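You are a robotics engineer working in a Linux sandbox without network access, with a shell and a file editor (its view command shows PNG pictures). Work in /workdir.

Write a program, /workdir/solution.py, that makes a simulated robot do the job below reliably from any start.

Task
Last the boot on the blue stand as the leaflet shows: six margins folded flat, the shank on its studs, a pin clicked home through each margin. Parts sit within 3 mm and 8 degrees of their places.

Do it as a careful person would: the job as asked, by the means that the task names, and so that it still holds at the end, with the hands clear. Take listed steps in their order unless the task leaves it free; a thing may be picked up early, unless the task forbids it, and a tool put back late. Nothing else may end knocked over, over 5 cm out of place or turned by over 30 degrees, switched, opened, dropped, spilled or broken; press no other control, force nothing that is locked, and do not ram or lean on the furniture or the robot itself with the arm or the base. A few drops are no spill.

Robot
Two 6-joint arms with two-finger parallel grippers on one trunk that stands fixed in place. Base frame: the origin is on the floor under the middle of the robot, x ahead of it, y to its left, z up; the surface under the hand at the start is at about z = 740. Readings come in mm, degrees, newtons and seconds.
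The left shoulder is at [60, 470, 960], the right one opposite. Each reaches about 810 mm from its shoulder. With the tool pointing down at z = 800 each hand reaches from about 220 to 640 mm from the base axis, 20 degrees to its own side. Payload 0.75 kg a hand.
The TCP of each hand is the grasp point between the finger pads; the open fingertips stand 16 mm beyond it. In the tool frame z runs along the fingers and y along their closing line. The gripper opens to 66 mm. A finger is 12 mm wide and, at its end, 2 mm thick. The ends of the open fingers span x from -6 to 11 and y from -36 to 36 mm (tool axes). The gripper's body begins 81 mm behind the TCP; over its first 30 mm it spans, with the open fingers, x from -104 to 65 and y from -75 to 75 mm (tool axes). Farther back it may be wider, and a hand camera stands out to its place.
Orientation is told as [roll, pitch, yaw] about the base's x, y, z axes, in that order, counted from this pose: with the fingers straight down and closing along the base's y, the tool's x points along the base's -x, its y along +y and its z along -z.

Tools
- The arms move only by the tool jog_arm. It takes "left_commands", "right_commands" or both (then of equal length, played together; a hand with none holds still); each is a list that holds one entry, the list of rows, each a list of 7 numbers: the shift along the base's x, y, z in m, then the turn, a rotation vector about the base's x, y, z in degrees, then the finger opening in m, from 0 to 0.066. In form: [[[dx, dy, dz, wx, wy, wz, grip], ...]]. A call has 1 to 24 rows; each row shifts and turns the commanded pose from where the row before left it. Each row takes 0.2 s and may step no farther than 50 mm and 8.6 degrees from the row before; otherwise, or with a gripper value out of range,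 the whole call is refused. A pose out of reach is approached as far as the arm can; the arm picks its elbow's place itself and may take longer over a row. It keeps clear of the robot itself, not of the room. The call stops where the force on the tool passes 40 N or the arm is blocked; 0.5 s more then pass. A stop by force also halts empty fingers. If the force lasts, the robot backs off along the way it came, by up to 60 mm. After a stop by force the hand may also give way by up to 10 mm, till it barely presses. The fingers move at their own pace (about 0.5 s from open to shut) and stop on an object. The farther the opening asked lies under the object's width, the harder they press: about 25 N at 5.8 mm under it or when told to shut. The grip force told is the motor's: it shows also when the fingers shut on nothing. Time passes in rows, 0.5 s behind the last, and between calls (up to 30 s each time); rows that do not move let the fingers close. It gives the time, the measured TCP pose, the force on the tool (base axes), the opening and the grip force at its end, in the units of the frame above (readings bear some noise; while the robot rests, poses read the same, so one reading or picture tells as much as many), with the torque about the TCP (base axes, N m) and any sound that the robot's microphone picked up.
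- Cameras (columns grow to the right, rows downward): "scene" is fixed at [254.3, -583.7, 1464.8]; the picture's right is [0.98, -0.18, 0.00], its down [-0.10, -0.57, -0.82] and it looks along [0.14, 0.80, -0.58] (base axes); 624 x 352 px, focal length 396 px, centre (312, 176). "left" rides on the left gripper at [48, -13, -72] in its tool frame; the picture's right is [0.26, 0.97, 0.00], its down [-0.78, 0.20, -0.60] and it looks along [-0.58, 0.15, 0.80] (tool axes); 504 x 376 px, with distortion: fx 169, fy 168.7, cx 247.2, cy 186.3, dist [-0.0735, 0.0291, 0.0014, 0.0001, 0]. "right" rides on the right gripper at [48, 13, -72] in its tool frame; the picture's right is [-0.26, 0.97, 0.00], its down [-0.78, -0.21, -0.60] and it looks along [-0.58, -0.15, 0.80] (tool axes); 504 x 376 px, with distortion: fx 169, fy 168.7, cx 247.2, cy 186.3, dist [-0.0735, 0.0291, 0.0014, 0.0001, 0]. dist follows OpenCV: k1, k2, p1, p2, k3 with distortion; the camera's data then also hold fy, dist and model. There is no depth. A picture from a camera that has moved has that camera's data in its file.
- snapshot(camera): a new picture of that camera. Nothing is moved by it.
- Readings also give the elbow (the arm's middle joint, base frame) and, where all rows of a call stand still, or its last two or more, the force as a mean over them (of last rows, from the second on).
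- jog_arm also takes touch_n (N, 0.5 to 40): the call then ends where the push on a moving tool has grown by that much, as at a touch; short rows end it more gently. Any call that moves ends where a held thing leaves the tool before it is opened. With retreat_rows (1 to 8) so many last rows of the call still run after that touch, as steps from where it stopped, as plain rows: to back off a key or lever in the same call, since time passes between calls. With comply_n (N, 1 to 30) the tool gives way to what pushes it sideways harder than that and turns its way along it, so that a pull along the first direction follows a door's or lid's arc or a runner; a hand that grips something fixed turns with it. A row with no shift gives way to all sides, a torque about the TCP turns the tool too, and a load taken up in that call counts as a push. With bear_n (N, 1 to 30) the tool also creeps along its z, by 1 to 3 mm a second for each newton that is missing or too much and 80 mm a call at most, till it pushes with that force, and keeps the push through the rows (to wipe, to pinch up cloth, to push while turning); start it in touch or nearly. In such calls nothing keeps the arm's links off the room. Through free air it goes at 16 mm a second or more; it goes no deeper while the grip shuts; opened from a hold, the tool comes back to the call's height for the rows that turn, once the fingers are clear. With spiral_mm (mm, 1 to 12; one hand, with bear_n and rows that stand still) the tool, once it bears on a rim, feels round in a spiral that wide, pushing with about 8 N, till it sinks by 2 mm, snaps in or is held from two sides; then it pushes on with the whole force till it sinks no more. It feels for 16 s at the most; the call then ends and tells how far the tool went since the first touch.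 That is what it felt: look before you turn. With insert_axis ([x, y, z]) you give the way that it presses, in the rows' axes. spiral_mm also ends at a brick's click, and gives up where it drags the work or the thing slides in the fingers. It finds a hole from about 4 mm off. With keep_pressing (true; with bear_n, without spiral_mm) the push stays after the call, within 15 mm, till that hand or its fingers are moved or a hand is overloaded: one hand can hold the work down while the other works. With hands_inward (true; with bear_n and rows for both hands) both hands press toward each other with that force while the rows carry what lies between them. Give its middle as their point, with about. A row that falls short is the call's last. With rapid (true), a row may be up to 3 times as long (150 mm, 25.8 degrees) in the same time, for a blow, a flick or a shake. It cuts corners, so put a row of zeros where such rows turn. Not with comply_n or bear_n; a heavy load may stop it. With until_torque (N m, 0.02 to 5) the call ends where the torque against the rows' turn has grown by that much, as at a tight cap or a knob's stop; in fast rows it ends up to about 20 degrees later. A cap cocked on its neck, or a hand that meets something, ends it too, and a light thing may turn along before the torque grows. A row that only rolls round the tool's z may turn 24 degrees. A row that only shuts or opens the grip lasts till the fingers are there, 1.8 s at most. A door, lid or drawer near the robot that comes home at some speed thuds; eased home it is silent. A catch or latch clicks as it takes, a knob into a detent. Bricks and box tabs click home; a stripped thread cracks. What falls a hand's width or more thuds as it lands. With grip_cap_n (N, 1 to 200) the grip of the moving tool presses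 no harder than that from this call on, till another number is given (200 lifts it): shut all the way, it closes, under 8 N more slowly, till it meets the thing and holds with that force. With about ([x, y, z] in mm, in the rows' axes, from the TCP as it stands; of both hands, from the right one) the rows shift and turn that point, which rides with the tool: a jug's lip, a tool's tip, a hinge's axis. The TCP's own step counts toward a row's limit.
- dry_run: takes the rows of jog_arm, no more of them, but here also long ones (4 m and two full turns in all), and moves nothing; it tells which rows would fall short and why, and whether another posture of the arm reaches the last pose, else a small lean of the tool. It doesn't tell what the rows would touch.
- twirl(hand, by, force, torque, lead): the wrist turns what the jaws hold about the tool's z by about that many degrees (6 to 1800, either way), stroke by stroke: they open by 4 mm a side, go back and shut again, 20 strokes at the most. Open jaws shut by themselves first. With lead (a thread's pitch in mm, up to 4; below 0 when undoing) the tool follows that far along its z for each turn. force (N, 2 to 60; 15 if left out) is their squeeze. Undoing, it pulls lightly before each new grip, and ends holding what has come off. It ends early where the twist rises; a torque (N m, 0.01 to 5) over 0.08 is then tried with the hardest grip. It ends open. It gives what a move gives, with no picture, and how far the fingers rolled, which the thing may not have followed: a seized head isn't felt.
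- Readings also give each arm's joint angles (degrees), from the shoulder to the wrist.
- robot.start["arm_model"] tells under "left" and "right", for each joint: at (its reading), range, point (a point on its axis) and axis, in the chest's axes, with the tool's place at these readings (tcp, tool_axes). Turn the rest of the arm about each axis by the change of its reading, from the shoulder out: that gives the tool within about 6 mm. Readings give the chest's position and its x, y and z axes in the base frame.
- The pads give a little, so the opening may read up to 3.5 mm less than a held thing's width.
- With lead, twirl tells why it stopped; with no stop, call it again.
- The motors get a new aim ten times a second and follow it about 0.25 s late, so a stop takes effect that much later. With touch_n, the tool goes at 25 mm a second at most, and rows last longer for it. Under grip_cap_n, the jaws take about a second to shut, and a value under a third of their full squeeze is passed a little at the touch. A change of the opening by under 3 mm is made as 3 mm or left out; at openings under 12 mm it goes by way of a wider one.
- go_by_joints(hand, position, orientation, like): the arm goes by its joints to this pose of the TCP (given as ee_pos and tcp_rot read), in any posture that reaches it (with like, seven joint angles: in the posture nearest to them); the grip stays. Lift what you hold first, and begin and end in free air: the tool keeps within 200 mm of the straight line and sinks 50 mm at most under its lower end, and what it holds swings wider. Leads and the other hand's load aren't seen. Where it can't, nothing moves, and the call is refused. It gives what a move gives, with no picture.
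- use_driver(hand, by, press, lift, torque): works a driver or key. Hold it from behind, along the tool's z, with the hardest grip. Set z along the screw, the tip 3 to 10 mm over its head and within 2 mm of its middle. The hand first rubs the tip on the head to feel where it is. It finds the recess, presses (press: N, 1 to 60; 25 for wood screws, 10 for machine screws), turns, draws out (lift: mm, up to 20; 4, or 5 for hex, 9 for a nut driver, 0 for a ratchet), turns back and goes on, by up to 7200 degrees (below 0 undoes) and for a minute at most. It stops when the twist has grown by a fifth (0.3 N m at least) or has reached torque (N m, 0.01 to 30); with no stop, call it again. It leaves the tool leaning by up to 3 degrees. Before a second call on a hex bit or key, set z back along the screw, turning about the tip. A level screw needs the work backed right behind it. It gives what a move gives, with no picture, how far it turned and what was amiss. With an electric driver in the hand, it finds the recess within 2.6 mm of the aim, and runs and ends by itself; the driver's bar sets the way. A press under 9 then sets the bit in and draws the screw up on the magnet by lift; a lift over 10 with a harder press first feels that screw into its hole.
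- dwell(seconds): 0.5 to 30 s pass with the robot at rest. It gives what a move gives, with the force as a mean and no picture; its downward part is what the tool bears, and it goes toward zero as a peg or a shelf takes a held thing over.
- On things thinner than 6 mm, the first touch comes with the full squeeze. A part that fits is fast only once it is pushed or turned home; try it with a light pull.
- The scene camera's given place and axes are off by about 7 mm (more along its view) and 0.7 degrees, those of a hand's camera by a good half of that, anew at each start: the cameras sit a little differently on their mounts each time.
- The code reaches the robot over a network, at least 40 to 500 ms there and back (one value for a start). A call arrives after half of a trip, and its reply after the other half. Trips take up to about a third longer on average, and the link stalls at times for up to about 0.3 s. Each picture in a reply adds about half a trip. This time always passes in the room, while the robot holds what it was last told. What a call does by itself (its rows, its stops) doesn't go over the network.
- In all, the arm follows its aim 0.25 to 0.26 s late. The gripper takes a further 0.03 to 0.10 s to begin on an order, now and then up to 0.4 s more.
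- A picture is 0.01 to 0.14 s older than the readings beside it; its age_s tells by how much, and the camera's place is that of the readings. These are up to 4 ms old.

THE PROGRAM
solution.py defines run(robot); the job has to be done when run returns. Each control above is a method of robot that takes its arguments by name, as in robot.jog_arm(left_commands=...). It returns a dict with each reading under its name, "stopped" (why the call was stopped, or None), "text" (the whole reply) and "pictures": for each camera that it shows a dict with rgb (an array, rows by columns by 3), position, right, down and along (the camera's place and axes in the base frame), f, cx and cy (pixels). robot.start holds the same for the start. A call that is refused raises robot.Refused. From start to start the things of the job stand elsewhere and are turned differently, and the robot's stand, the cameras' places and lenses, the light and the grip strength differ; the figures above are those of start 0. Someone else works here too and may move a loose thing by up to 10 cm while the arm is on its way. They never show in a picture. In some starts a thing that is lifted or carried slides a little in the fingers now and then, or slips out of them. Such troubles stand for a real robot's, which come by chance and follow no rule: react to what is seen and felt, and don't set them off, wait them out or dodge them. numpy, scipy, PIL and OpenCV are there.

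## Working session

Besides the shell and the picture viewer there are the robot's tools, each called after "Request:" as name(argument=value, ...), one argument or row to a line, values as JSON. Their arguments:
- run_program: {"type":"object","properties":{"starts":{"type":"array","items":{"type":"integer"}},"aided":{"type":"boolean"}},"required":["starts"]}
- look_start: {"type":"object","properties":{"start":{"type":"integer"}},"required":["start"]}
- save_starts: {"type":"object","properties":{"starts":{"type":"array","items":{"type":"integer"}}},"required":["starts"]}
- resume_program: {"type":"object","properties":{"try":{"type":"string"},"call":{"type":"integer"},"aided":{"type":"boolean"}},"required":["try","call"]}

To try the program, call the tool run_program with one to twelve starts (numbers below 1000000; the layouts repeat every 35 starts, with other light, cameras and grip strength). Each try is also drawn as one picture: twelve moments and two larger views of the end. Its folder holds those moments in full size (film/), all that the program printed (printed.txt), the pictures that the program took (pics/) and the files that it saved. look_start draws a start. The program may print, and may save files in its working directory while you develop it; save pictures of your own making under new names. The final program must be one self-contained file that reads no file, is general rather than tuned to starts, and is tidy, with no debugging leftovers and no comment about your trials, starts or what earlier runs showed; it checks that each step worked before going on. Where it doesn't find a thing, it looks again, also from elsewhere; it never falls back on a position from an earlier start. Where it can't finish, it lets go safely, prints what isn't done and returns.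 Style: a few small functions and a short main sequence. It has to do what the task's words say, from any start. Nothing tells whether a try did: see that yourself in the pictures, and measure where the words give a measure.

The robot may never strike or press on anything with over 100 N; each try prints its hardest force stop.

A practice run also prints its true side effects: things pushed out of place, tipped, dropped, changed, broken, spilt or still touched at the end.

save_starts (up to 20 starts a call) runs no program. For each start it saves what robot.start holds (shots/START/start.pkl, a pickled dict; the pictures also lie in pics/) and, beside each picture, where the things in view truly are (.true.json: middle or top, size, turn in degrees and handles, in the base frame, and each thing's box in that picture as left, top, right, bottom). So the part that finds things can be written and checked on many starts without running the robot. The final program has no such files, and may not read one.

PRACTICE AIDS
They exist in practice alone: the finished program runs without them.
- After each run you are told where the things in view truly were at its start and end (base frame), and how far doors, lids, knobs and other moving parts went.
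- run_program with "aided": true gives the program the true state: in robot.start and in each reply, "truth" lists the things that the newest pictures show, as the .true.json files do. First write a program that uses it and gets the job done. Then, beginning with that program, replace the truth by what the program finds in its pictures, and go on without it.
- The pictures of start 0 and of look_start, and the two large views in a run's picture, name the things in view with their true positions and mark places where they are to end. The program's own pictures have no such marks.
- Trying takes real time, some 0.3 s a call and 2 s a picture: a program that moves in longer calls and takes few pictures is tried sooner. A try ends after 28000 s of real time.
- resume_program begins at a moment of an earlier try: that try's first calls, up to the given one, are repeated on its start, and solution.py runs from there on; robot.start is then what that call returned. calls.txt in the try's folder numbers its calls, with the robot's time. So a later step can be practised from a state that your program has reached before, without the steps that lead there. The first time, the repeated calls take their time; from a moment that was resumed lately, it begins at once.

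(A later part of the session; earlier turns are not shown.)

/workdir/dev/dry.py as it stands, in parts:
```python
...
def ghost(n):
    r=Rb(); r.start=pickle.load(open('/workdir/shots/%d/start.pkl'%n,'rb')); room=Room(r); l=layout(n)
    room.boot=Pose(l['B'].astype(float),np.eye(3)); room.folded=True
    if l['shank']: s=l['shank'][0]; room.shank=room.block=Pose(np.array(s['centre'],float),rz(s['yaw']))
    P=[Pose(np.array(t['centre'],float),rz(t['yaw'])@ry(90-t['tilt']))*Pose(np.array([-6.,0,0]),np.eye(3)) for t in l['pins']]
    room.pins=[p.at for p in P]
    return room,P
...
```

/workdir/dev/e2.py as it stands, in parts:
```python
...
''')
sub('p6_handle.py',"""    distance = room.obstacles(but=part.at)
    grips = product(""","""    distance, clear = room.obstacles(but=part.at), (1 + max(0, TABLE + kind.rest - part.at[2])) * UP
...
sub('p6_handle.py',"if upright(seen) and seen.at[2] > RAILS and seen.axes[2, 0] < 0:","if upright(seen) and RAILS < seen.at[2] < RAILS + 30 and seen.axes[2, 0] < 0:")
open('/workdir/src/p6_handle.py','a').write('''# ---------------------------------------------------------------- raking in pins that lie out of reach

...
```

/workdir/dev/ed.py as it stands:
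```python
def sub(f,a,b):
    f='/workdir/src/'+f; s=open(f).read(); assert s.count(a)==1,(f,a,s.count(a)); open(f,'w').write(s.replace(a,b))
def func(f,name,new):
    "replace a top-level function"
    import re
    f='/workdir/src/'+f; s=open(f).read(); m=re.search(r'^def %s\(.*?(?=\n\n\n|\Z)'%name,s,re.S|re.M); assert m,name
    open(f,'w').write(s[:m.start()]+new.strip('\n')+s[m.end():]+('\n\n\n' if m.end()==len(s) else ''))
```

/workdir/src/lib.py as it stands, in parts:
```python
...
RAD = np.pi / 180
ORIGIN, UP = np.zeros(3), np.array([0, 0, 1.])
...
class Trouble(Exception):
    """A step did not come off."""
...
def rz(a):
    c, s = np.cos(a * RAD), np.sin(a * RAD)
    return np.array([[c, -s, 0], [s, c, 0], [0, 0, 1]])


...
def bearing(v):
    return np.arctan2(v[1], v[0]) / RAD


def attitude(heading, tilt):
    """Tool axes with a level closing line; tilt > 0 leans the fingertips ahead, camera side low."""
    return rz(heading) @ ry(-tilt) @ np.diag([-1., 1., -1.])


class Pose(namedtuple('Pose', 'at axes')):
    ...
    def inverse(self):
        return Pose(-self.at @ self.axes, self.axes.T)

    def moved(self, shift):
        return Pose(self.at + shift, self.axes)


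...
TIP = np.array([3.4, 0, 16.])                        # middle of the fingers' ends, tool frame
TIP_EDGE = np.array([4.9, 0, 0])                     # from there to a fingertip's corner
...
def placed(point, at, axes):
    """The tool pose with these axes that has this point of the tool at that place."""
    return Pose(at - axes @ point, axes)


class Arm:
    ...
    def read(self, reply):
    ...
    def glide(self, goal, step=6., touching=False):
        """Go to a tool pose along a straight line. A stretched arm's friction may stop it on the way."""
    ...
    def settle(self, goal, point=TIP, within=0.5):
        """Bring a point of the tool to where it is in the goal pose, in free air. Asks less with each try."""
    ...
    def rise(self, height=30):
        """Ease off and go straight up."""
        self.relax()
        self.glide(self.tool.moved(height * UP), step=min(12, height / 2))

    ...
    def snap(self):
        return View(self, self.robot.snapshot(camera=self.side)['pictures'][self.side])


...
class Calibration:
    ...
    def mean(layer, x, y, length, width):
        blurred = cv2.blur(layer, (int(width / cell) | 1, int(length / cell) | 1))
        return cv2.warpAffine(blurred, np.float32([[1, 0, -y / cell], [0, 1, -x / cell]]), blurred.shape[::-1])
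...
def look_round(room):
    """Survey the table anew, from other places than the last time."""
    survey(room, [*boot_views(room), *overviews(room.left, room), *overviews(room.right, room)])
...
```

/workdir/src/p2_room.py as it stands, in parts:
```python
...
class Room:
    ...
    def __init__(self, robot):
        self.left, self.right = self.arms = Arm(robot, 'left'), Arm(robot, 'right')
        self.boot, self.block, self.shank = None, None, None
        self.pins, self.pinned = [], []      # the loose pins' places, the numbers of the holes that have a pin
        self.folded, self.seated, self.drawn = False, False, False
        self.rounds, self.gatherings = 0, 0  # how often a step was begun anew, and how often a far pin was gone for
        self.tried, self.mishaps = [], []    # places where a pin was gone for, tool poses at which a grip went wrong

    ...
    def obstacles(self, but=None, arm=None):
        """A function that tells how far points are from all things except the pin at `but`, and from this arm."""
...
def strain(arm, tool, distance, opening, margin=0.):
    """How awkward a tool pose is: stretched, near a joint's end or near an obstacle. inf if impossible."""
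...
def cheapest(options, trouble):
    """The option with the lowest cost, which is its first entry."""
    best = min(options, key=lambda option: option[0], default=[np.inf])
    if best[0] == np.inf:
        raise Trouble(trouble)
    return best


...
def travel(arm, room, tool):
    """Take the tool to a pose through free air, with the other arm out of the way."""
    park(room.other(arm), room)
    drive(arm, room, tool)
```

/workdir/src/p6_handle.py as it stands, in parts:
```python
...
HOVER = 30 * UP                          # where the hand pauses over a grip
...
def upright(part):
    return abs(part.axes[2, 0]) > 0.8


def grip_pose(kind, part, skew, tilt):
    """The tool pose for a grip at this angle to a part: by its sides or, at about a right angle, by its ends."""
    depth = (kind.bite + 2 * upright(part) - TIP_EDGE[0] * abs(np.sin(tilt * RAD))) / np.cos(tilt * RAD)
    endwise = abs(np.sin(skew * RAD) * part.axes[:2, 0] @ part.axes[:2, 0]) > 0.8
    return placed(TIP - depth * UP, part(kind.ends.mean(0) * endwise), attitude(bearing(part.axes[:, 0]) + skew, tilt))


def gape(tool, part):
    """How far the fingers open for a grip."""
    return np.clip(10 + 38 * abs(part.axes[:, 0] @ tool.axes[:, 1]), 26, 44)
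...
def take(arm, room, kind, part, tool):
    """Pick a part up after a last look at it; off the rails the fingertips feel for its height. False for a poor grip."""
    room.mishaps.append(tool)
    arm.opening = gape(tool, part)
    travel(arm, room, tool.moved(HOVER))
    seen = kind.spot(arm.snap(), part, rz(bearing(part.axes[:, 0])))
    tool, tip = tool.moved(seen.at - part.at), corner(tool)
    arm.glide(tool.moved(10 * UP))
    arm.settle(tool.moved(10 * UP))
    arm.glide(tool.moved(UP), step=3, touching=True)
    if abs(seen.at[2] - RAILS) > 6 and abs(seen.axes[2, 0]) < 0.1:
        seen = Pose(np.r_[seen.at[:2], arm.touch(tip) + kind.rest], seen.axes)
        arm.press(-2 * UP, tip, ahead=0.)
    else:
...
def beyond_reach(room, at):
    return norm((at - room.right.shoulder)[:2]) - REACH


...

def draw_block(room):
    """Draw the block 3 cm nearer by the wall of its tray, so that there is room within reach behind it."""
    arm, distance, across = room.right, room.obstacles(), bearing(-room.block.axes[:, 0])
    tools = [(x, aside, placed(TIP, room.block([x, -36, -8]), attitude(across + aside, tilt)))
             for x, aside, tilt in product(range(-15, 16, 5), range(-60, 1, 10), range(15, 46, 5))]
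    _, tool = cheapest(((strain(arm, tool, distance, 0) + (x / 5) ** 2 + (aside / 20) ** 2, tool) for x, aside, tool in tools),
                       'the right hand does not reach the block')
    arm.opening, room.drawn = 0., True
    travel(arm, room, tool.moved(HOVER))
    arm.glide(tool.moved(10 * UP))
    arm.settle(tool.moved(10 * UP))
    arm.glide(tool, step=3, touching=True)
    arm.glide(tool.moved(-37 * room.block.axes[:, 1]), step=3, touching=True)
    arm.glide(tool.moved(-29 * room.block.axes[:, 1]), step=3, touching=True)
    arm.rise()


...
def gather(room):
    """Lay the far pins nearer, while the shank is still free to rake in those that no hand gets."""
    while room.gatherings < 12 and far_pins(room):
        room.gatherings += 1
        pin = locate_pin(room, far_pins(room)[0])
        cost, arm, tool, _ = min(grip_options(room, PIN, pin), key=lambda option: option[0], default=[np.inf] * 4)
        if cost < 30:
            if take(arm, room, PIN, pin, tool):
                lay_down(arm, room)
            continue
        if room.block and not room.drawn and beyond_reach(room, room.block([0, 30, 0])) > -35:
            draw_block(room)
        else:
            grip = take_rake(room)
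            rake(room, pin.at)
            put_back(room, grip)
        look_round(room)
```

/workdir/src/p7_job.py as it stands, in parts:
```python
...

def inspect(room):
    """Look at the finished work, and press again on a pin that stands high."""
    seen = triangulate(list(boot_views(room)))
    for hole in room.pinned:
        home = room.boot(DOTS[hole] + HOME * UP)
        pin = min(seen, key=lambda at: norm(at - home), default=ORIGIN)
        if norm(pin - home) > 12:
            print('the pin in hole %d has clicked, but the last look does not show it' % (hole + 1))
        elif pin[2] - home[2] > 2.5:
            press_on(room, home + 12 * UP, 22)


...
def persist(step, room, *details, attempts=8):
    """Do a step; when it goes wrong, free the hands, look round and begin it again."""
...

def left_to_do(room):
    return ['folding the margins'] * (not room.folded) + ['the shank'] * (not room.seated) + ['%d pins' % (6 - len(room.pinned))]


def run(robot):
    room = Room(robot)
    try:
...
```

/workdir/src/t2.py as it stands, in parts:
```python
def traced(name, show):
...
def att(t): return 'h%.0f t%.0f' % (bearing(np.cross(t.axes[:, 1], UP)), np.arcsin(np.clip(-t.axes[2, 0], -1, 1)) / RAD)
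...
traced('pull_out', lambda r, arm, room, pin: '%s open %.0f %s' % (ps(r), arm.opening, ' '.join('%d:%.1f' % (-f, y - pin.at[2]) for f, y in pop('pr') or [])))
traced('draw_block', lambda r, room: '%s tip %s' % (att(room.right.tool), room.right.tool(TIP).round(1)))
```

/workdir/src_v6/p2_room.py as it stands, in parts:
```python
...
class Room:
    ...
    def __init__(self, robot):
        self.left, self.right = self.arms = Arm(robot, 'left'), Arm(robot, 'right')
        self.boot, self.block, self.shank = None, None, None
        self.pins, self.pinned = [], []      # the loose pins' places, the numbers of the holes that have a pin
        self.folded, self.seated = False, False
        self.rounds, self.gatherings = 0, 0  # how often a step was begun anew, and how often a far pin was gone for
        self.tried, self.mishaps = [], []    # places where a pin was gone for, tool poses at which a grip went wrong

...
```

View /workdir/v/a.png

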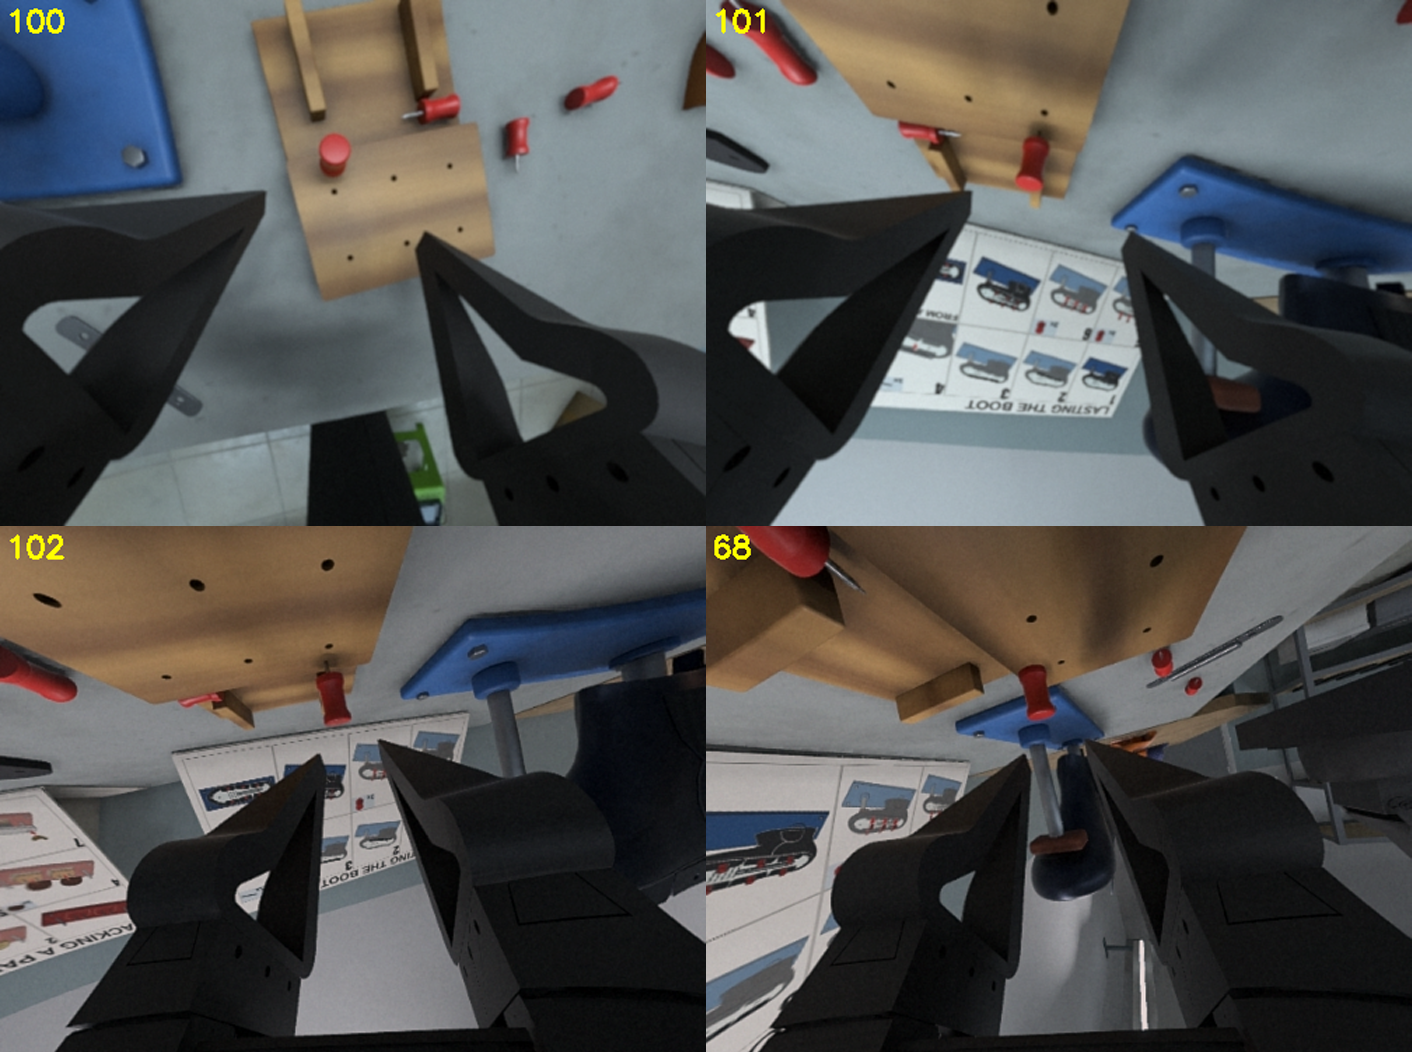

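```bash
cd /workdir/dev && python - <<'E'
from ed import *
func('p6_handle.py','draw_block','''
def shift_block(room, way):
    """Push the block this far along itself: nearer by the wall of its tray, or back by its near side."""
    arm, distance, along = room.right, room.obstacles(), room.block.axes[:, 1] * np.sign(way)
    holds = product(range(-15, 16, 5), range(-60, 1, 10), range(15, 46, 5))
    tools = [((x / 5) ** 2 + (aside / 20) ** 2, placed(TIP, room.block([x, -36 if way < 0 else -132, -8]),
                                                       attitude(bearing(-room.block.axes[:, 0]) + aside, tilt))) for x, aside, tilt in holds]
    _, tool = cheapest(((cost + strain(arm, tool, distance, 0), tool) for cost, tool in tools), 'the right hand does not reach the block')
    arm.opening = 0.
    travel(arm, room, tool.moved(HOVER))
    arm.glide(tool.moved(10 * UP))
    arm.settle(tool.moved(10 * UP))
    for gone in (0, abs(way) + 6, abs(way) - 2):
        arm.glide(tool.moved(gone * along), step=3, touching=True)
    arm.rise()
''')
sub('p6_handle.py','''        if room.block and not room.drawn and beyond_reach(room, room.block([0, 30, 0])) > -35:
            draw_block(room)
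''','''        if room.block and not room.block_home and beyond_reach(room, room.block([0, 30, 0])) > -35:
            room.block_home = room.block
            shift_block(room, -30)
''')
sub('p6_handle.py','''    """Lay the far pins nearer, while the shank is still free to rake in those that no hand gets."""''',
'''    """Lay the far pins nearer, while the shank is still free to rake in those that no hand gets.
    A block that leaves no room within reach behind it is first drawn a little nearer."""''')
s=open('/workdir/src/p6_handle.py').read().rstrip('\n')+'''


def return_block(room):
    """Push the block back to its place, if it was drawn nearer."""
    for _ in range(3 if room.block_home else 0):
        look_round(room)
        way = room.block.inverse()(room.block_home.at)[1]
        if way < 12:
            return
        shift_block(room, way)
        room.block = room.block.moved(way * room.block.axes[:, 1])


'''
open('/workdir/src/p6_handle.py','w').write(s)
sub('p2_room.py','self.folded, self.seated, self.drawn = False, False, False','self.folded, self.seated = False, False')
sub('p2_room.py','''        self.boot, self.block, self.shank = None, None, None
''','''        self.boot, self.block, self.shank = None, None, None
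        self.block_home = None               # where the block stood, once it has been drawn nearer
''')
func('p6_handle.py','grip_pose','''
def grip_pose(kind, part, skew, tilt):
    """The tool pose for a grip at this angle to a part: by its sides or, at about a right angle, by its ends.
    The fingertips reach well past a pin that stands."""
    depth = (kind.bite + 2 * upright(part) - TIP_EDGE[0] * abs(np.sin(tilt * RAD))) / np.cos(tilt * RAD)
    endwise = abs(np.sin(skew * RAD) * part.axes[:2, 0] @ part.axes[:2, 0]) > 0.8
    axes = attitude(bearing(part.axes[:, 0]) + skew, tilt)
    return placed(TIP - depth * UP, part(kind.ends.mean(0) * endwise) + 4 * upright(part) * axes[:, 2] * [1, 1, 0], axes)
''')
sub('p6_handle.py',"seen = kind.spot(arm.snap(), part, rz(bearing(part.axes[:, 0])))","seen = kind.spot(arm.snap(), part, tool.axes if upright(part) else rz(bearing(part.axes[:, 0])))")
sub('p7_job.py','''        inspect(room)
''','''        inspect(room)
        persist(return_block, room, attempts=2)
''')
sub('t2.py',"traced('draw_block', lambda r, room:","traced('shift_block', lambda r, room, way:")
E
cd .. && ./mk.sh src/t2.py && cd dev && python dry.py 17 29 && cat > r23.py <<'E'
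from dry import *
for n in (17,19):
  for extra in (30,48):
    room,P=ghost(n); room.pins=[]; room.pinned=[0,1,2,3,4,5]; room.block=room.block.moved(-extra*room.block.axes[:,1]); way=extra
    arm, distance = room.right, room.obstacles()
    holds = product(range(-15, 16, 5), range(-60, 1, 10), range(15, 46, 5))
    tools = [((x / 5) ** 2 + (aside / 20) ** 2, placed(TIP, room.block([x, -36 if way < 0 else -132, -8]),
                                                       attitude(bearing(-room.block.axes[:, 0]) + aside, tilt))) for x, aside, tilt in holds]
    c, tool = cheapest(((cost + strain(arm, tool, distance, 0), tool) for cost, tool in tools), 'the right hand does not reach the block')
    print(n,c,att(tool),tool(TIP))
E
python r23.py
```

```text
17 r h75 t40 17 lay [396.  94.] h80 t40 3 | l! h92 t-35 1 | none [589.  61. 746.] | r h102 t15 8 | r h16 t25 32 | l! h-7 t45 1 | r h-1 t15 8 1s
29 l! h-90 t15 0 | l h-40 t25 8 lay [296. 229.] h-80 t25 4 | l! h-98 t-35 3 | l h-62 t45 12 | l! h-97 t35 1 | l! h-105 t-35 2 1s
17 0.0 h90 t15 [381. -20. 754.]
17 0.0 h90 t15 [363. -20. 754.]
19 0.0 h97 t15 [386.21 -24.74 754.  ]
19 0.0 h97 t15 [368.34 -26.94 754.  ]
```

```bash
cd /workdir/dev && python - <<'E'
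from ed import *
func('p6_handle.py','shift_block','''
def shift_block(room, way):
    """Push the block this far along itself: nearer by the wall of its tray, or back by its near side."""
    arm, distance, block = room.right, room.obstacles(), room.block
    options = []
    for x, aside, tilt in product(range(-15, 16, 5), range(-60, 1, 10), range(15, 46, 5)):
        tool = placed(TIP, block([x, -36, -8] if way < 0 else [x, -132, -13]), attitude(bearing(-block.axes[:, 0]) + aside, tilt))
        options.append((strain(arm, tool, distance, 0) + (x / 5) ** 2 + (aside / 20) ** 2, tool))
    _, tool = cheapest(options, 'the right hand does not reach the block')
    arm.opening = 0.
    travel(arm, room, tool.moved(HOVER))
    arm.glide(tool.moved(10 * UP))
    arm.settle(tool.moved(10 * UP))
    for gone in (0, way + 6 * np.sign(way), way - 2 * np.sign(way)):
        arm.glide(tool.moved(gone * block.axes[:, 1]), step=3, touching=True)
    room.block = block.moved(way * block.axes[:, 1])
    arm.rise()
''')
func('p6_handle.py','return_block','''
def return_block(room):
    """Push the block back to the place that it was drawn from."""
    for _ in range(3):
        look_round(room)
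        way = room.block.inverse()(room.block_home.at)[1]
        if way < 12:
            return
        shift_block(room, way)
    raise Trouble('the block is not back in its place')
''')
sub('p7_job.py','''        persist(return_block, room, attempts=2)
''','''        if room.block_home:
            persist(return_block, room, attempts=2)
''')
func('p7_job.py','left_to_do','''
def left_to_do(room):
    steps_left = {'folding the margins': not room.folded, 'the shank': not room.seated,
                  '%d of the pins' % (6 - len(room.pinned)): len(room.pinned) < 6, 'putting the block back': room.block_home}
    return [step for step, left in steps_left.items() if left]
''')
E
cd .. && for f in src/p[1-6]*.py; do python - "$f" <<'E'
import sys; s=open(sys.argv[1]).read().rstrip('\n')+'\n\n\n'; open(sys.argv[1],'w').write(s)
E
done; ./mk.sh src/t2.py && tail -c 1500 src/p6_handle.py
```

```text
ef put_back(room, grip):
    """Set the held part down where it was taken."""
    arm = room.right
    travel(arm, room, grip.moved(HOVER))
    arm.glide(grip.moved(8 * UP))
    arm.settle(grip.moved(8 * UP))
    arm.glide(grip.moved(UP), step=3, touching=True)
    let_go(arm)


def gather(room):
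    """Lay the far pins nearer, while the shank is still free to rake in those that no hand gets.
    A block that leaves no room within reach behind it is first drawn a little nearer."""
    while room.gatherings < 12 and far_pins(room):
        room.gatherings += 1
        pin = locate_pin(room, far_pins(room)[0])
        cost, arm, tool, _ = min(grip_options(room, PIN, pin), key=lambda option: option[0], default=[np.inf] * 4)
        if cost < 30:
            if take(arm, room, PIN, pin, tool):
                lay_down(arm, room)
            continue
        if room.block and not room.block_home and beyond_reach(room, room.block([0, 30, 0])) > -35:
            room.block_home = room.block
            shift_block(room, -30)
        else:
            grip = take_rake(room)
            rake(room, pin.at)
            put_back(room, grip)
        look_round(room)


def return_block(room):
    """Push the block back to the place that it was drawn from."""
    for _ in range(3):
        look_round(room)
        way = room.block.inverse()(room.block_home.at)[1]
        if way < 12:
            return
        shift_block(room, way)
    raise Trouble('the block is not back in its place')
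```

Request:
run_program(
  starts=[542,577,612,404,439,344,379,247,193,385,364,378],
  aided=true,
)

```text
start 542: the program ran to its end; ended at 1774 s after 931 calls; force stops 0; side effects: none; picture: runs/037_start542/film.png
truly, at the start (base frame, mm): steel shank middle [543.0, -20.0, 762.0], turned -90.0 degrees; red lasting pin middle [356.0, 180.0, 746.0], turned -88.0 degrees; red lasting pin middle [583.0, 60.0, 746.0], turned -174.0 degrees; red lasting pin middle [496.0, -178.0, 746.0], turned -78.0 degrees; red lasting pin middle [509.0, -60.0, 752.0], turned 171.0 degrees; red lasting pin middle [492.0, 10.0, 764.0], turned 173.0 degrees; red lasting pin middle [467.0, -123.0, 746.0], turned 179.0 degrees; near ball margin middle [474.0, 171.0, 926.0], turned to 77.9 degrees (shut 0.0, open 80.0); near waist margin middle [480.0, 224.0, 926.0], turned to 75.9 degrees (shut 0.0, open 80.0); near heel margin middle [484.0, 277.0, 926.0], turned to 77.1 degrees (shut 0.0, open 80.0); far ball margin middle [550.0, 171.0, 926.0], turned to 76.6 degrees (shut 0.0, open 80.0); far waist margin middle [546.0, 224.0, 926.0], turned to 74.1 degrees (shut 0.0, open 80.0); far heel margin middle [542.0, 277.0, 926.0], turned to 74.5 degrees (shut 0.0, open 80.0); pin block middle [498.0, -20.0, 750.0], turned -90.0 degrees
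truly, at the end (base frame, mm): steel shank middle [514.0, 243.0, 919.0], turned -90.0 degrees; red lasting pin middle [540.0, 171.0, 923.0], turned 89.0 degrees; red lasting pin middle [537.0, 224.0, 923.0], turned -60.0 degrees; red lasting pin middle [484.0, 171.0, 923.0], turned 107.0 degrees; red lasting pin middle [489.0, 224.0, 924.0], turned 94.0 degrees; red lasting pin middle [493.0, 277.0, 923.0], turned 99.0 degrees; red lasting pin middle [533.0, 277.0, 923.0], turned 99.0 degrees; near heel margin middle [491.0, 277.0, 917.0], turned to -0.0 degrees (shut 0.0, open 80.0); press bar middle [388.0, -545.0, 746.0], turned -90.0 degrees; brown heel lift middle [419.0, -360.0, 744.0], turned -100.0 degrees; far heel margin middle [535.0, 277.0, 917.0], turned to -0.0 degrees (shut 0.0, open 80.0); near waist margin middle [487.0, 223.0, 917.0], turned to -0.0 degrees (shut 0.0, open 80.0); far waist margin middle [539.0, 223.0, 917.0], turned to -0.0 degrees (shut 0.0, open 80.0); near ball margin middle [482.0, 171.0, 917.0], turned to -0.0 degrees (shut 0.0, open 80.0); orange heel lift middle [419.0, -730.0, 744.0], turned -83.0 degrees; far ball margin middle [543.0, 171.0, 917.0], turned to -0.0 degrees (shut 0.0, open 80.0)
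truly, parts that move: near ball margin turns from 0 (shut) to 80 (open) degrees: 77.9 at the start, -0 to 77.9 on the way, -0 at the end; near waist margin turns from 0 (shut) to 80 (open) degrees: 75.9 at the start, -0 to 75.9 on the way, -0 at the end; near heel margin turns from 0 (shut) to 80 (open) degrees: 77.1 at the start, -0 to 77.1 on the way, -0 at the end; far ball margin turns from 0 (shut) to 80 (open) degrees: 76.6 at the start, -0 to 76.6 on the way, -0 at the end; far waist margin turns from 0 (shut) to 80 (open) degrees: 74.1 at the start, -0 to 74.1 on the way, -0 at the end; far heel margin turns from 0 (shut) to 80 (open) degrees: 74.5 at the start, -0 to 74.5 on the way, -0 at the end
final [[22.9, 0.2, 13.9], [-29.0, -52.9, 13.4], [-23.7, -0.4, 13.5], [-19.7, 52.5, 12.8], [28.9, -54.9, 11.3]]
[887 1689s] survey v163 shank [393.1 303.3 742. ] y-81 e0 block [510.7 -21.9 762. ] y-93 e0 pins []
[897 1706s] shift_block h87 t14 tip [405.4 -19.  770.6]
[914 1740s] cheapest cost 13.5 (the left camera gets no view)
[926 1762s] final [[-23.8, -0.6, 12.6], [22.8, 0.3, 14.1], [-19.7, 52.4, 12.8], [27.4, -53.6, 12.3]]
[926 1762s] survey v176 shank [393.1 303.3 742. ] y-81 e0 block [538.5 -20.  762. ] y-93 e0 pins []
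[931 1774s] DONE
[931 1774s] END real 1222 s, cpu 69 s, 177 pictures

start 577: the program ran to its end; ended at 2155 s after 1187 calls; force stops 2, the hardest at 40 N; side effects: none; picture: runs/037_start577/film.png
truly, at the start (base frame, mm): steel shank middle [543.0, -20.0, 762.0], turned -90.0 degrees; red lasting pin middle [356.0, 180.0, 746.0], turned -88.0 degrees; red lasting pin middle [583.0, 60.0, 746.0], turned -174.0 degrees; red lasting pin middle [496.0, -178.0, 746.0], turned -78.0 degrees; red lasting pin middle [509.0, -59.0, 752.0], turned 171.0 degrees; red lasting pin middle [492.0, 10.0, 764.0], turned 173.0 degrees; red lasting pin middle [467.0, -123.0, 746.0], turned 179.0 degrees; near ball margin middle [474.0, 171.0, 926.0], turned to 77.9 degrees (shut 0.0, open 80.0); near waist margin middle [480.0, 224.0, 926.0], turned to 75.9 degrees (shut 0.0, open 80.0); near heel margin middle [484.0, 277.0, 926.0], turned to 77.1 degrees (shut 0.0, open 80.0); far ball margin middle [550.0, 171.0, 926.0], turned to 76.6 degrees (shut 0.0, open 80.0); far waist margin middle [546.0, 224.0, 926.0], turned to 74.1 degrees (shut 0.0, open 80.0); far heel margin middle [542.0, 277.0, 926.0], turned to 74.5 degrees (shut 0.0, open 80.0); pin block middle [498.0, -20.0, 750.0], turned -90.0 degrees; orange heel lift middle [510.0, -270.0, 744.0], turned -88.0 degrees; brown heel lift middle [419.0, -360.0, 744.0], turned -100.0 degrees
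truly, at the end (base frame, mm): steel shank middle [513.0, 243.0, 919.0], turned -90.0 degrees; red lasting pin middle [540.0, 171.0, 923.0], turned 91.0 degrees; red lasting pin middle [537.0, 225.0, 923.0], turned -36.0 degrees; red lasting pin middle [484.0, 171.0, 923.0], turned 78.0 degrees; red lasting pin middle [489.0, 225.0, 923.0], turned 103.0 degrees; red lasting pin middle [493.0, 277.0, 923.0], turned -32.0 degrees; red lasting pin middle [533.0, 277.0, 923.0], turned 103.0 degrees; near heel margin middle [491.0, 277.0, 917.0], turned to -0.0 degrees (shut 0.0, open 80.0); press bar middle [388.0, -545.0, 746.0], turned -90.0 degrees; brown heel lift middle [419.0, -360.0, 744.0], turned -100.0 degrees; far heel margin middle [535.0, 277.0, 917.0], turned to -0.0 degrees (shut 0.0, open 80.0); near waist margin middle [487.0, 223.0, 917.0], turned to -0.0 degrees (shut 0.0, open 80.0); far waist margin middle [539.0, 223.0, 917.0], turned to -0.0 degrees (shut 0.0, open 80.0); near ball margin middle [482.0, 171.0, 917.0], turned to -0.0 degrees (shut 0.0, open 80.0); orange heel lift middle [420.0, -730.0, 744.0], turned -83.0 degrees; far ball margin middle [543.0, 171.0, 917.0], turned to -0.0 degrees (shut 0.0, open 80.0)
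truly, parts that move: near ball margin turns from 0 (shut) to 80 (open) degrees: 77.9 at the start, -0 to 77.9 on the way, -0 at the end; near waist margin turns from 0 (shut) to 80 (open) degrees: 75.9 at the start, -0 to 75.9 on the way, -0 at the end; near heel margin turns from 0 (shut) to 80 (open) degrees: 77.1 at the start, -0 to 77.1 on the way, -0 at the end; far ball margin turns from 0 (shut) to 80 (open) degrees: 76.6 at the start, -0 to 76.6 on the way, -0 at the end; far waist margin turns from 0 (shut) to 80 (open) degrees: 74.1 at the start, -0 to 74.1 on the way, -0 at the end; far heel margin turns from 0 (shut) to 80 (open) degrees: 74.5 at the start, -0 to 74.5 on the way, -0 at the end
[[-19.6, 52.8, 12.4], [20.7, 52.5, 13.5], [24.9, -0.3, 12.3], [27.0, -53.0, 12.9], [-23.7, 0.7, 11.5], [-29.1, -53.4, 13.1]]
[1141 2069s] survey v210 shank [510.1 -19.7 762. ] y-93 e0 block [518.1 -31.5 762. ] y-95 e0 pins []
[1154 2087s] shift_block h85 t15 tip [408.6 -21.5 771.3]
[1182 2143s] final [[-19.5, 52.8, 12.1], [20.7, 52.6, 13.3], [24.9, -0.2, 12.1], [27.0, -53.4, 12.4], [-23.7, 0.6, 11.4], [-29.1, -53.7, 12.8]]
[1182 2143s] survey v223 shank [510.1 -19.7 762. ] y-93 e0 block [540.5 -30.1 762. ] y-95 e0 pins []
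[1187 2154s] DONE
[1187 2154s] END real 1491 s, cpu 73 s, 224 pictures

start 612: the program ran to its end; ended at 1332 s after 595 calls; force stops 0; side effects: none; picture: runs/037_start612/film.png
truly, at the start (base frame, mm): steel shank middle [543.0, -20.0, 762.0], turned -90.0 degrees; red lasting pin middle [356.0, 180.0, 746.0], turned -88.0 degrees; red lasting pin middle [583.0, 60.0, 746.0], turned -174.0 degrees; red lasting pin middle [496.0, -178.0, 746.0], turned -78.0 degrees; red lasting pin middle [509.0, -60.0, 752.0], turned 171.0 degrees; red lasting pin middle [492.0, 10.0, 764.0], turned 173.0 degrees; red lasting pin middle [467.0, -123.0, 746.0], turned 179.0 degrees; near ball margin middle [474.0, 171.0, 926.0], turned to 77.9 degrees (shut 0.0, open 80.0); near waist margin middle [480.0, 224.0, 926.0], turned to 75.9 degrees (shut 0.0, open 80.0); near heel margin middle [484.0, 277.0, 926.0], turned to 77.1 degrees (shut 0.0, open 80.0); far ball margin middle [550.0, 171.0, 926.0], turned to 76.6 degrees (shut 0.0, open 80.0); far waist margin middle [546.0, 224.0, 926.0], turned to 74.1 degrees (shut 0.0, open 80.0); far heel margin middle [542.0, 277.0, 926.0], turned to 74.5 degrees (shut 0.0, open 80.0); pin block middle [498.0, -20.0, 750.0], turned -90.0 degrees; orange heel lift middle [510.0, -270.0, 744.0], turned -88.0 degrees
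truly, at the end (base frame, mm): steel shank middle [515.0, -20.0, 755.0], turned -88.0 degrees; red lasting pin middle [398.0, 87.0, 746.0], turned -171.0 degrees; red lasting pin middle [496.0, -178.0, 746.0], turned -78.0 degrees; red lasting pin middle [469.0, -108.0, 752.0], turned -34.0 degrees; red lasting pin middle [480.0, -35.0, 764.0], turned 150.0 degrees; red lasting pin middle [467.0, -136.0, 746.0], turned -91.0 degrees; press bar middle [388.0, -545.0, 746.0], turned -90.0 degrees; brown heel lift middle [419.0, -360.0, 744.0], turned -100.0 degrees; near waist margin middle [487.0, 223.0, 917.0], turned to -0.0 degrees (shut 0.0, open 80.0); near ball margin middle [482.0, 171.0, 917.0], turned to -0.0 degrees (shut 0.0, open 80.0); orange heel lift middle [419.0, -730.0, 744.0], turned -83.0 degrees; orange heel lift middle [510.0, -270.0, 744.0], turned -88.0 degrees; far ball margin middle [543.0, 171.0, 917.0], turned to -0.0 degrees (shut 0.0, open 80.0); cream heel lift middle [600.0, -361.0, 744.0], turned -100.0 degrees
truly, parts that move: near ball margin turns from 0 (shut) to 80 (open) degrees: 77.9 at the start, -0 to 77.9 on the way, -0 at the end; near waist margin turns from 0 (shut) to 80 (open) degrees: 75.9 at the start, -0 to 75.9 on the way, -0 at the end; near heel margin turns from 0 (shut) to 80 (open) degrees: 77.1 at the start, -0 to 77.1 on the way, -0 at the end; far ball margin turns from 0 (shut) to 80 (open) degrees: 76.6 at the start, -0 to 76.6 on the way, -0 at the end; far waist margin turns from 0 (shut) to 80 (open) degrees: 74.1 at the start, -0 to 74.1 on the way, 0.9 at the end; far heel margin turns from 0 (shut) to 80 (open) degrees: 74.5 at the start, -0 to 74.5 on the way, -0 at the end
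186.6  742. ] y-81 e0 block [510.9 -21.2 762. ] y-91 e0 pins [[493.0, -172.0, 746.0], [479.0, -34.0, 769.0], [465.0, -113.0, 755.0], [395.0, 94.0, 745.0], [353.0, 187.0, 746.0]]
[589 1316s]   best_shank 2 0.76 [ 482.7 -193.5  742. ] y-79 e0
[589 1316s]   best_shank 2 0.82 [ 482.6 -193.   743. ] y-80 e0
[589 1316s]   TROUBLE in locate_shank the shank is not plain to see
set_shank, attempt 8: the shank is not plain to see
Stopped, as the shank is not plain to see. Not done: the shank, 6 of the pins, putting the block back.
[595 1331s] NOT DONE
[595 1331s] END real 938 s, cpu 86 s, 172 pictures

start 404: the program ran to its end; ended at 2303 s after 1089 calls; force stops 0; side effects: none; picture: runs/037_start404/film.png
truly, at the start (base frame, mm): steel shank middle [547.0, -5.0, 762.0], turned -83.0 degrees; red lasting pin middle [384.0, -32.0, 746.0], turned 30.0 degrees; red lasting pin middle [455.0, -128.0, 746.0], turned -17.0 degrees; red lasting pin middle [364.0, 5.0, 746.0], turned -5.0 degrees; red lasting pin middle [510.0, 22.0, 752.0], turned 15.0 degrees; red lasting pin middle [350.0, 205.0, 746.0], turned -112.0 degrees; near waist margin middle [480.0, 224.0, 926.0], turned to 75.9 degrees (shut 0.0, open 80.0); near heel margin middle [484.0, 277.0, 926.0], turned to 77.1 degrees (shut 0.0, open 80.0); near ball margin middle [474.0, 171.0, 926.0], turned to 77.9 degrees (shut 0.0, open 80.0); far heel margin middle [542.0, 277.0, 926.0], turned to 74.5 degrees (shut 0.0, open 80.0); far waist margin middle [546.0, 224.0, 926.0], turned to 74.1 degrees (shut 0.0, open 80.0); far ball margin middle [550.0, 171.0, 926.0], turned to 76.6 degrees (shut 0.0, open 80.0); pin block middle [502.0, -10.0, 750.0], turned -83.0 degrees
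truly, at the end (base frame, mm): steel shank middle [514.0, 244.0, 919.0], turned -90.0 degrees; near heel margin middle [491.0, 277.0, 917.0], turned to -0.0 degrees (shut 0.0, open 80.0); press bar middle [388.0, -545.0, 746.0], turned -90.0 degrees; brown heel lift middle [419.0, -360.0, 744.0], turned -100.0 degrees; far waist margin middle [539.0, 223.0, 917.0], turned to -0.0 degrees (shut 0.0, open 80.0); near ball margin middle [482.0, 171.0, 917.0], turned to -0.0 degrees (shut 0.0, open 80.0); orange flannel middle [454.0, 609.0, 759.0], its own corners [[369.0, 605.0, 741.0], [462.0, 541.0, 742.0], [558.0, 608.0, 742.0], [392.0, 697.0, 745.0]], 30% lying open; far ball margin middle [543.0, 171.0, 917.0], turned to -0.0 degrees (shut 0.0, open 80.0); orange heel lift middle [419.0, -730.0, 744.0], turned -83.0 degrees; orange heel lift middle [510.0, -270.0, 744.0], turned -88.0 degrees
truly, parts that move: near waist margin turns from 0 (shut) to 80 (open) degrees: 75.9 at the start, -0 to 75.9 on the way, -0 at the end; near heel margin turns from 0 (shut) to 80 (open) degrees: 77.1 at the start, -0 to 77.1 on the way, -0 at the end; near ball margin turns from 0 (shut) to 80 (open) degrees: 77.9 at the start, -0 to 77.9 on the way, -0 at the end; far heel margin turns from 0 (shut) to 80 (open) degrees: 74.5 at the start, -0 to 74.5 on the way, -0 at the end; far waist margin turns from 0 (shut) to 80 (open) degrees: 74.1 at the start, -0 to 74.1 on the way, -0 at the end; far ball margin turns from 0 (shut) to 80 (open) degrees: 76.6 at the start, -0 to 76.6 on the way, -0 at the end
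28.7, -53.3, 13.1], [-24.2, 0.2, 12.7], [-20.3, 53.6, 12.6], [27.3, -52.3, 12.3]]
[1047 2212s] survey v206 shank [503.9  -9.9 762. ] y-75 e0 block [512.1  -3.9 762. ] y-82 e0 pins []
[1055 2228s] shift_block h99 t14 tip [410.3 -20.6 777.7]
[1072 2266s] cheapest cost 13.1 (the left camera gets no view)
[1084 2290s] final [[23.3, -0.4, 12.7], [-24.4, 0.1, 12.8], [-29.6, -53.2, 13.2], [-20.5, 53.5, 12.7], [25.3, -51.3, 13.1]]
[1084 2290s] survey v219 shank [503.9  -9.9 762. ] y-75 e0 block [542.7   6.  762. ] y-80 e0 pins []
[1089 2303s] DONE
[1089 2303s] END real 1553 s, cpu 83 s, 220 pictures

start 439: the program ran to its end; ended at 1623 s after 794 calls; force stops 0; side effects: none; picture: runs/037_start439/film.png
truly, at the start (base frame, mm): steel shank middle [547.0, -5.0, 762.0], turned -83.0 degrees; red lasting pin middle [384.0, -32.0, 746.0], turned 30.0 degrees; red lasting pin middle [455.0, -128.0, 746.0], turned -17.0 degrees; red lasting pin middle [644.0, 73.0, 746.0], turned 100.0 degrees; red lasting pin middle [364.0, 5.0, 746.0], turned -5.0 degrees; red lasting pin middle [510.0, 22.0, 752.0], turned 15.0 degrees; red lasting pin middle [350.0, 205.0, 746.0], turned -112.0 degrees; near ball margin middle [474.0, 171.0, 926.0], turned to 77.9 degrees (shut 0.0, open 80.0); near waist margin middle [480.0, 224.0, 926.0], turned to 75.9 degrees (shut 0.0, open 80.0); near heel margin middle [484.0, 277.0, 926.0], turned to 77.1 degrees (shut 0.0, open 80.0); far ball margin middle [550.0, 171.0, 926.0], turned to 76.6 degrees (shut 0.0, open 80.0); far waist margin middle [546.0, 224.0, 926.0], turned to 74.1 degrees (shut 0.0, open 80.0); far heel margin middle [542.0, 277.0, 926.0], turned to 74.5 degrees (shut 0.0, open 80.0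); pin block middle [502.0, -10.0, 750.0], turned -83.0 degrees; orange heel lift middle [510.0, -270.0, 744.0], turned -88.0 degrees
truly, at the end (base frame, mm): steel shank middle [514.0, 244.0, 919.0], turned -90.0 degrees; red lasting pin middle [484.0, 171.0, 923.0], turned 144.0 degrees; red lasting pin middle [489.0, 224.0, 923.0], turned 96.0 degrees; red lasting pin middle [533.0, 277.0, 923.0], turned -147.0 degrees; red lasting pin middle [537.0, 224.0, 923.0], turned 96.0 degrees; red lasting pin middle [493.0, 277.0, 923.0], turned 77.0 degrees; red lasting pin middle [540.0, 171.0, 923.0], turned 91.0 degrees; near heel margin middle [491.0, 277.0, 917.0], turned to -0.0 degrees (shut 0.0, open 80.0); press bar middle [388.0, -545.0, 746.0], turned -90.0 degrees; far heel margin middle [535.0, 277.0, 917.0], turned to -0.0 degrees (shut 0.0, open 80.0); brown heel lift middle [419.0, -360.0, 744.0], turned -100.0 degrees; near waist margin middle [487.0, 223.0, 917.0], turned to -0.0 degrees (shut 0.0, open 80.0); far waist margin middle [539.0, 223.0, 917.0], turned to -0.0 degrees (shut 0.0, open 80.0); near ball margin middle [482.0, 171.0, 917.0], turned to -0.0 degrees (shut 0.0, open 80.0); far ball margin middle [543.0, 171.0, 917.0], turned to -0.0 degrees (shut 0.0, open 80.0); orange heel lift middle [419.0, -730.0, 744.0], turned -83.0 degrees
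truly, parts that move: near ball margin turns from 0 (shut) to 80 (open) degrees: 77.9 at the start, -0 to 77.9 on the way, -0 at the end; near waist margin turns from 0 (shut) to 80 (open) degrees: 75.9 at the start, -0 to 75.9 on the way, -0 at the end; near heel margin turns from 0 (shut) to 80 (open) degrees: 77.1 at the start, -0 to 77.1 on the way, -0 at the end; far ball margin turns from 0 (shut) to 80 (open) degrees: 76.6 at the start, -0 to 76.6 on the way, -0 at the end; far waist margin turns from 0 (shut) to 80 (open) degrees: 74.1 at the start, -0 to 74.1 on the way, -0 at the end; far heel margin turns from 0 (shut) to 80 (open) degrees: 74.5 at the start, -0 to 74.5 on the way, -0 at the end
nal [[26.9, -53.3, 11.6], [-23.6, -0.1, 12.5], [-28.1, -54.6, 11.8], [20.8, 52.4, 12.1], [-19.9, 52.5, 13.0], [26.5, -0.8, 12.4]]
[753 1537s] survey v154 shank [513.1  -9.4 762. ] y-87 e0 block [516.6 -15.2 762. ] y-84 e0 pins []
[761 1553s] shift_block h96 t15 tip [413.5 -24.5 776.7]
[789 1610s] final [[26.6, -53.4, 11.9], [-23.9, -0.0, 13.0], [20.5, 52.3, 12.8], [-29.3, -53.2, 13.2], [-20.1, 52.3, 13.6], [24.9, -0.2, 13.1]]
[789 1610s] survey v167 shank [513.1  -9.4 762. ] y-87 e0 block [544.6  -8.3 762. ] y-83 e0 pins []
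[794 1623s] DONE
[794 1623s] END real 1101 s, cpu 66 s, 168 pictures

start 344: the program ran to its end; ended at 1133 s after 575 calls; force stops 0; side effects: none; picture: runs/037_start344/film.png
truly, at the start (base frame, mm): steel shank middle [443.0, 80.0, 762.0], turned -90.0 degrees; red lasting pin middle [423.0, 4.0, 746.0], turned 140.0 degrees; red lasting pin middle [281.0, 90.0, 746.0], turned 82.0 degrees; red lasting pin middle [535.0, -8.0, 746.0], turned 118.0 degrees; red lasting pin middle [340.0, 49.0, 764.0], turned 38.0 degrees; red lasting pin middle [291.0, 146.0, 746.0], turned 63.0 degrees; near heel margin middle [384.0, 377.0, 926.0], turned to 77.1 degrees (shut 0.0, open 80.0); near waist margin middle [380.0, 324.0, 926.0], turned to 75.9 degrees (shut 0.0, open 80.0); far heel margin middle [442.0, 377.0, 926.0], turned to 74.5 degrees (shut 0.0, open 80.0); near ball margin middle [374.0, 271.0, 926.0], turned to 77.9 degrees (shut 0.0, open 80.0); far waist margin middle [446.0, 324.0, 926.0], turned to 74.1 degrees (shut 0.0, open 80.0); far ball margin middle [450.0, 271.0, 926.0], turned to 76.6 degrees (shut 0.0, open 80.0); pin block middle [398.0, 80.0, 750.0], turned -90.0 degrees; orange heel lift middle [410.0, -170.0, 744.0], turned -88.0 degrees; brown heel lift middle [319.0, -260.0, 744.0], turned -100.0 degrees; black top piece middle [498.0, -170.0, 744.0], turned -98.0 degrees
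truly, at the end (base frame, mm): steel shank middle [414.0, 344.0, 919.0], turned 90.0 degrees; red lasting pin middle [384.0, 271.0, 923.0], turned 128.0 degrees; red lasting pin middle [441.0, 271.0, 923.0], turned 91.0 degrees; red lasting pin middle [389.0, 325.0, 923.0], turned 84.0 degrees; red lasting pin middle [393.0, 377.0, 924.0], turned 64.0 degrees; red lasting pin middle [433.0, 376.0, 923.0], turned 55.0 degrees; red lasting pin middle [437.0, 324.0, 923.0], turned 80.0 degrees; near heel margin middle [391.0, 377.0, 918.0], turned to 0.0 degrees (shut 0.0, open 80.0); far heel margin middle [436.0, 377.0, 917.0], turned to -0.0 degrees (shut 0.0, open 80.0); near waist margin middle [387.0, 323.0, 917.0], turned to -0.0 degrees (shut 0.0, open 80.0); far waist margin middle [439.0, 323.0, 917.0], turned to -0.0 degrees (shut 0.0, open 80.0); near ball margin middle [382.0, 271.0, 917.0], turned to -0.0 degrees (shut 0.0, open 80.0); far ball margin middle [443.0, 271.0, 917.0], turned to -0.0 degrees (shut 0.0, open 80.0); press bar middle [288.0, -445.0, 746.0], turned -90.0 degrees; orange heel lift middle [319.0, -630.0, 744.0], turned -83.0 degrees; brown heel lift middle [319.0, -260.0, 744.0], turned -100.0 degrees
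truly, parts that move: near heel margin turns from 0 (shut) to 80 (open) degrees: 77.1 at the start, -0 to 77.1 on the way, 0 at the end; near waist margin turns from 0 (shut) to 80 (open) degrees: 75.9 at the start, -0 to 75.9 on the way, -0 at the end; far heel margin turns from 0 (shut) to 80 (open) degrees: 74.5 at the start, -0 to 74.5 on the way, -0 at the end; near ball margin turns from 0 (shut) to 80 (open) degrees: 77.9 at the start, -0 to 77.9 on the way, -0 at the end; far waist margin turns from 0 (shut) to 80 (open) degrees: 74.1 at the start, -0 to 74.1 on the way, -0 at the end; far ball margin turns from 0 (shut) to 80 (open) degrees: 76.6 at the start, -0 to 76.6 on the way, -0 at the end
769.0] y42.0 t13
[546 1088s] spot_pin v76 by [-0.5  0.2 -0. ] at [396.2 375.8 958.3] TRUE [394.0, 376.0, 959.0] y63.0 t3
[558 1102s] spot_pin v77 by [ 0.3  0.5 -0. ] at [396.  377.4 925.5] TRUE [393.0, 377.0, 927.0] y64.0 t1
[560 1105s] TEXT ['heard: snap']
[561 1106s]   depth -0.6
[561 1106s] pin_sinks True h-90 t31 from [0.1 0.2] to [0.5 0.4] 6:6.6 9:4.1 12:2.9 15:0.3 18:-0.3 18:-0.3
[570 1123s] final [[24.6, -0.2, 11.8], [21.0, 52.3, 11.9], [-24.2, 0.0, 12.1], [27.6, -53.7, 12.0], [-29.2, -53.9, 12.0], [-20.1, 53.4, 13.4]]
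[575 1133s] DONE
[575 1133s] END real 819 s, cpu 38 s, 81 pictures

start 379: the program ran to its end; ended at 1150 s after 609 calls; force stops 0; side effects: none; picture: runs/037_start379/film.png
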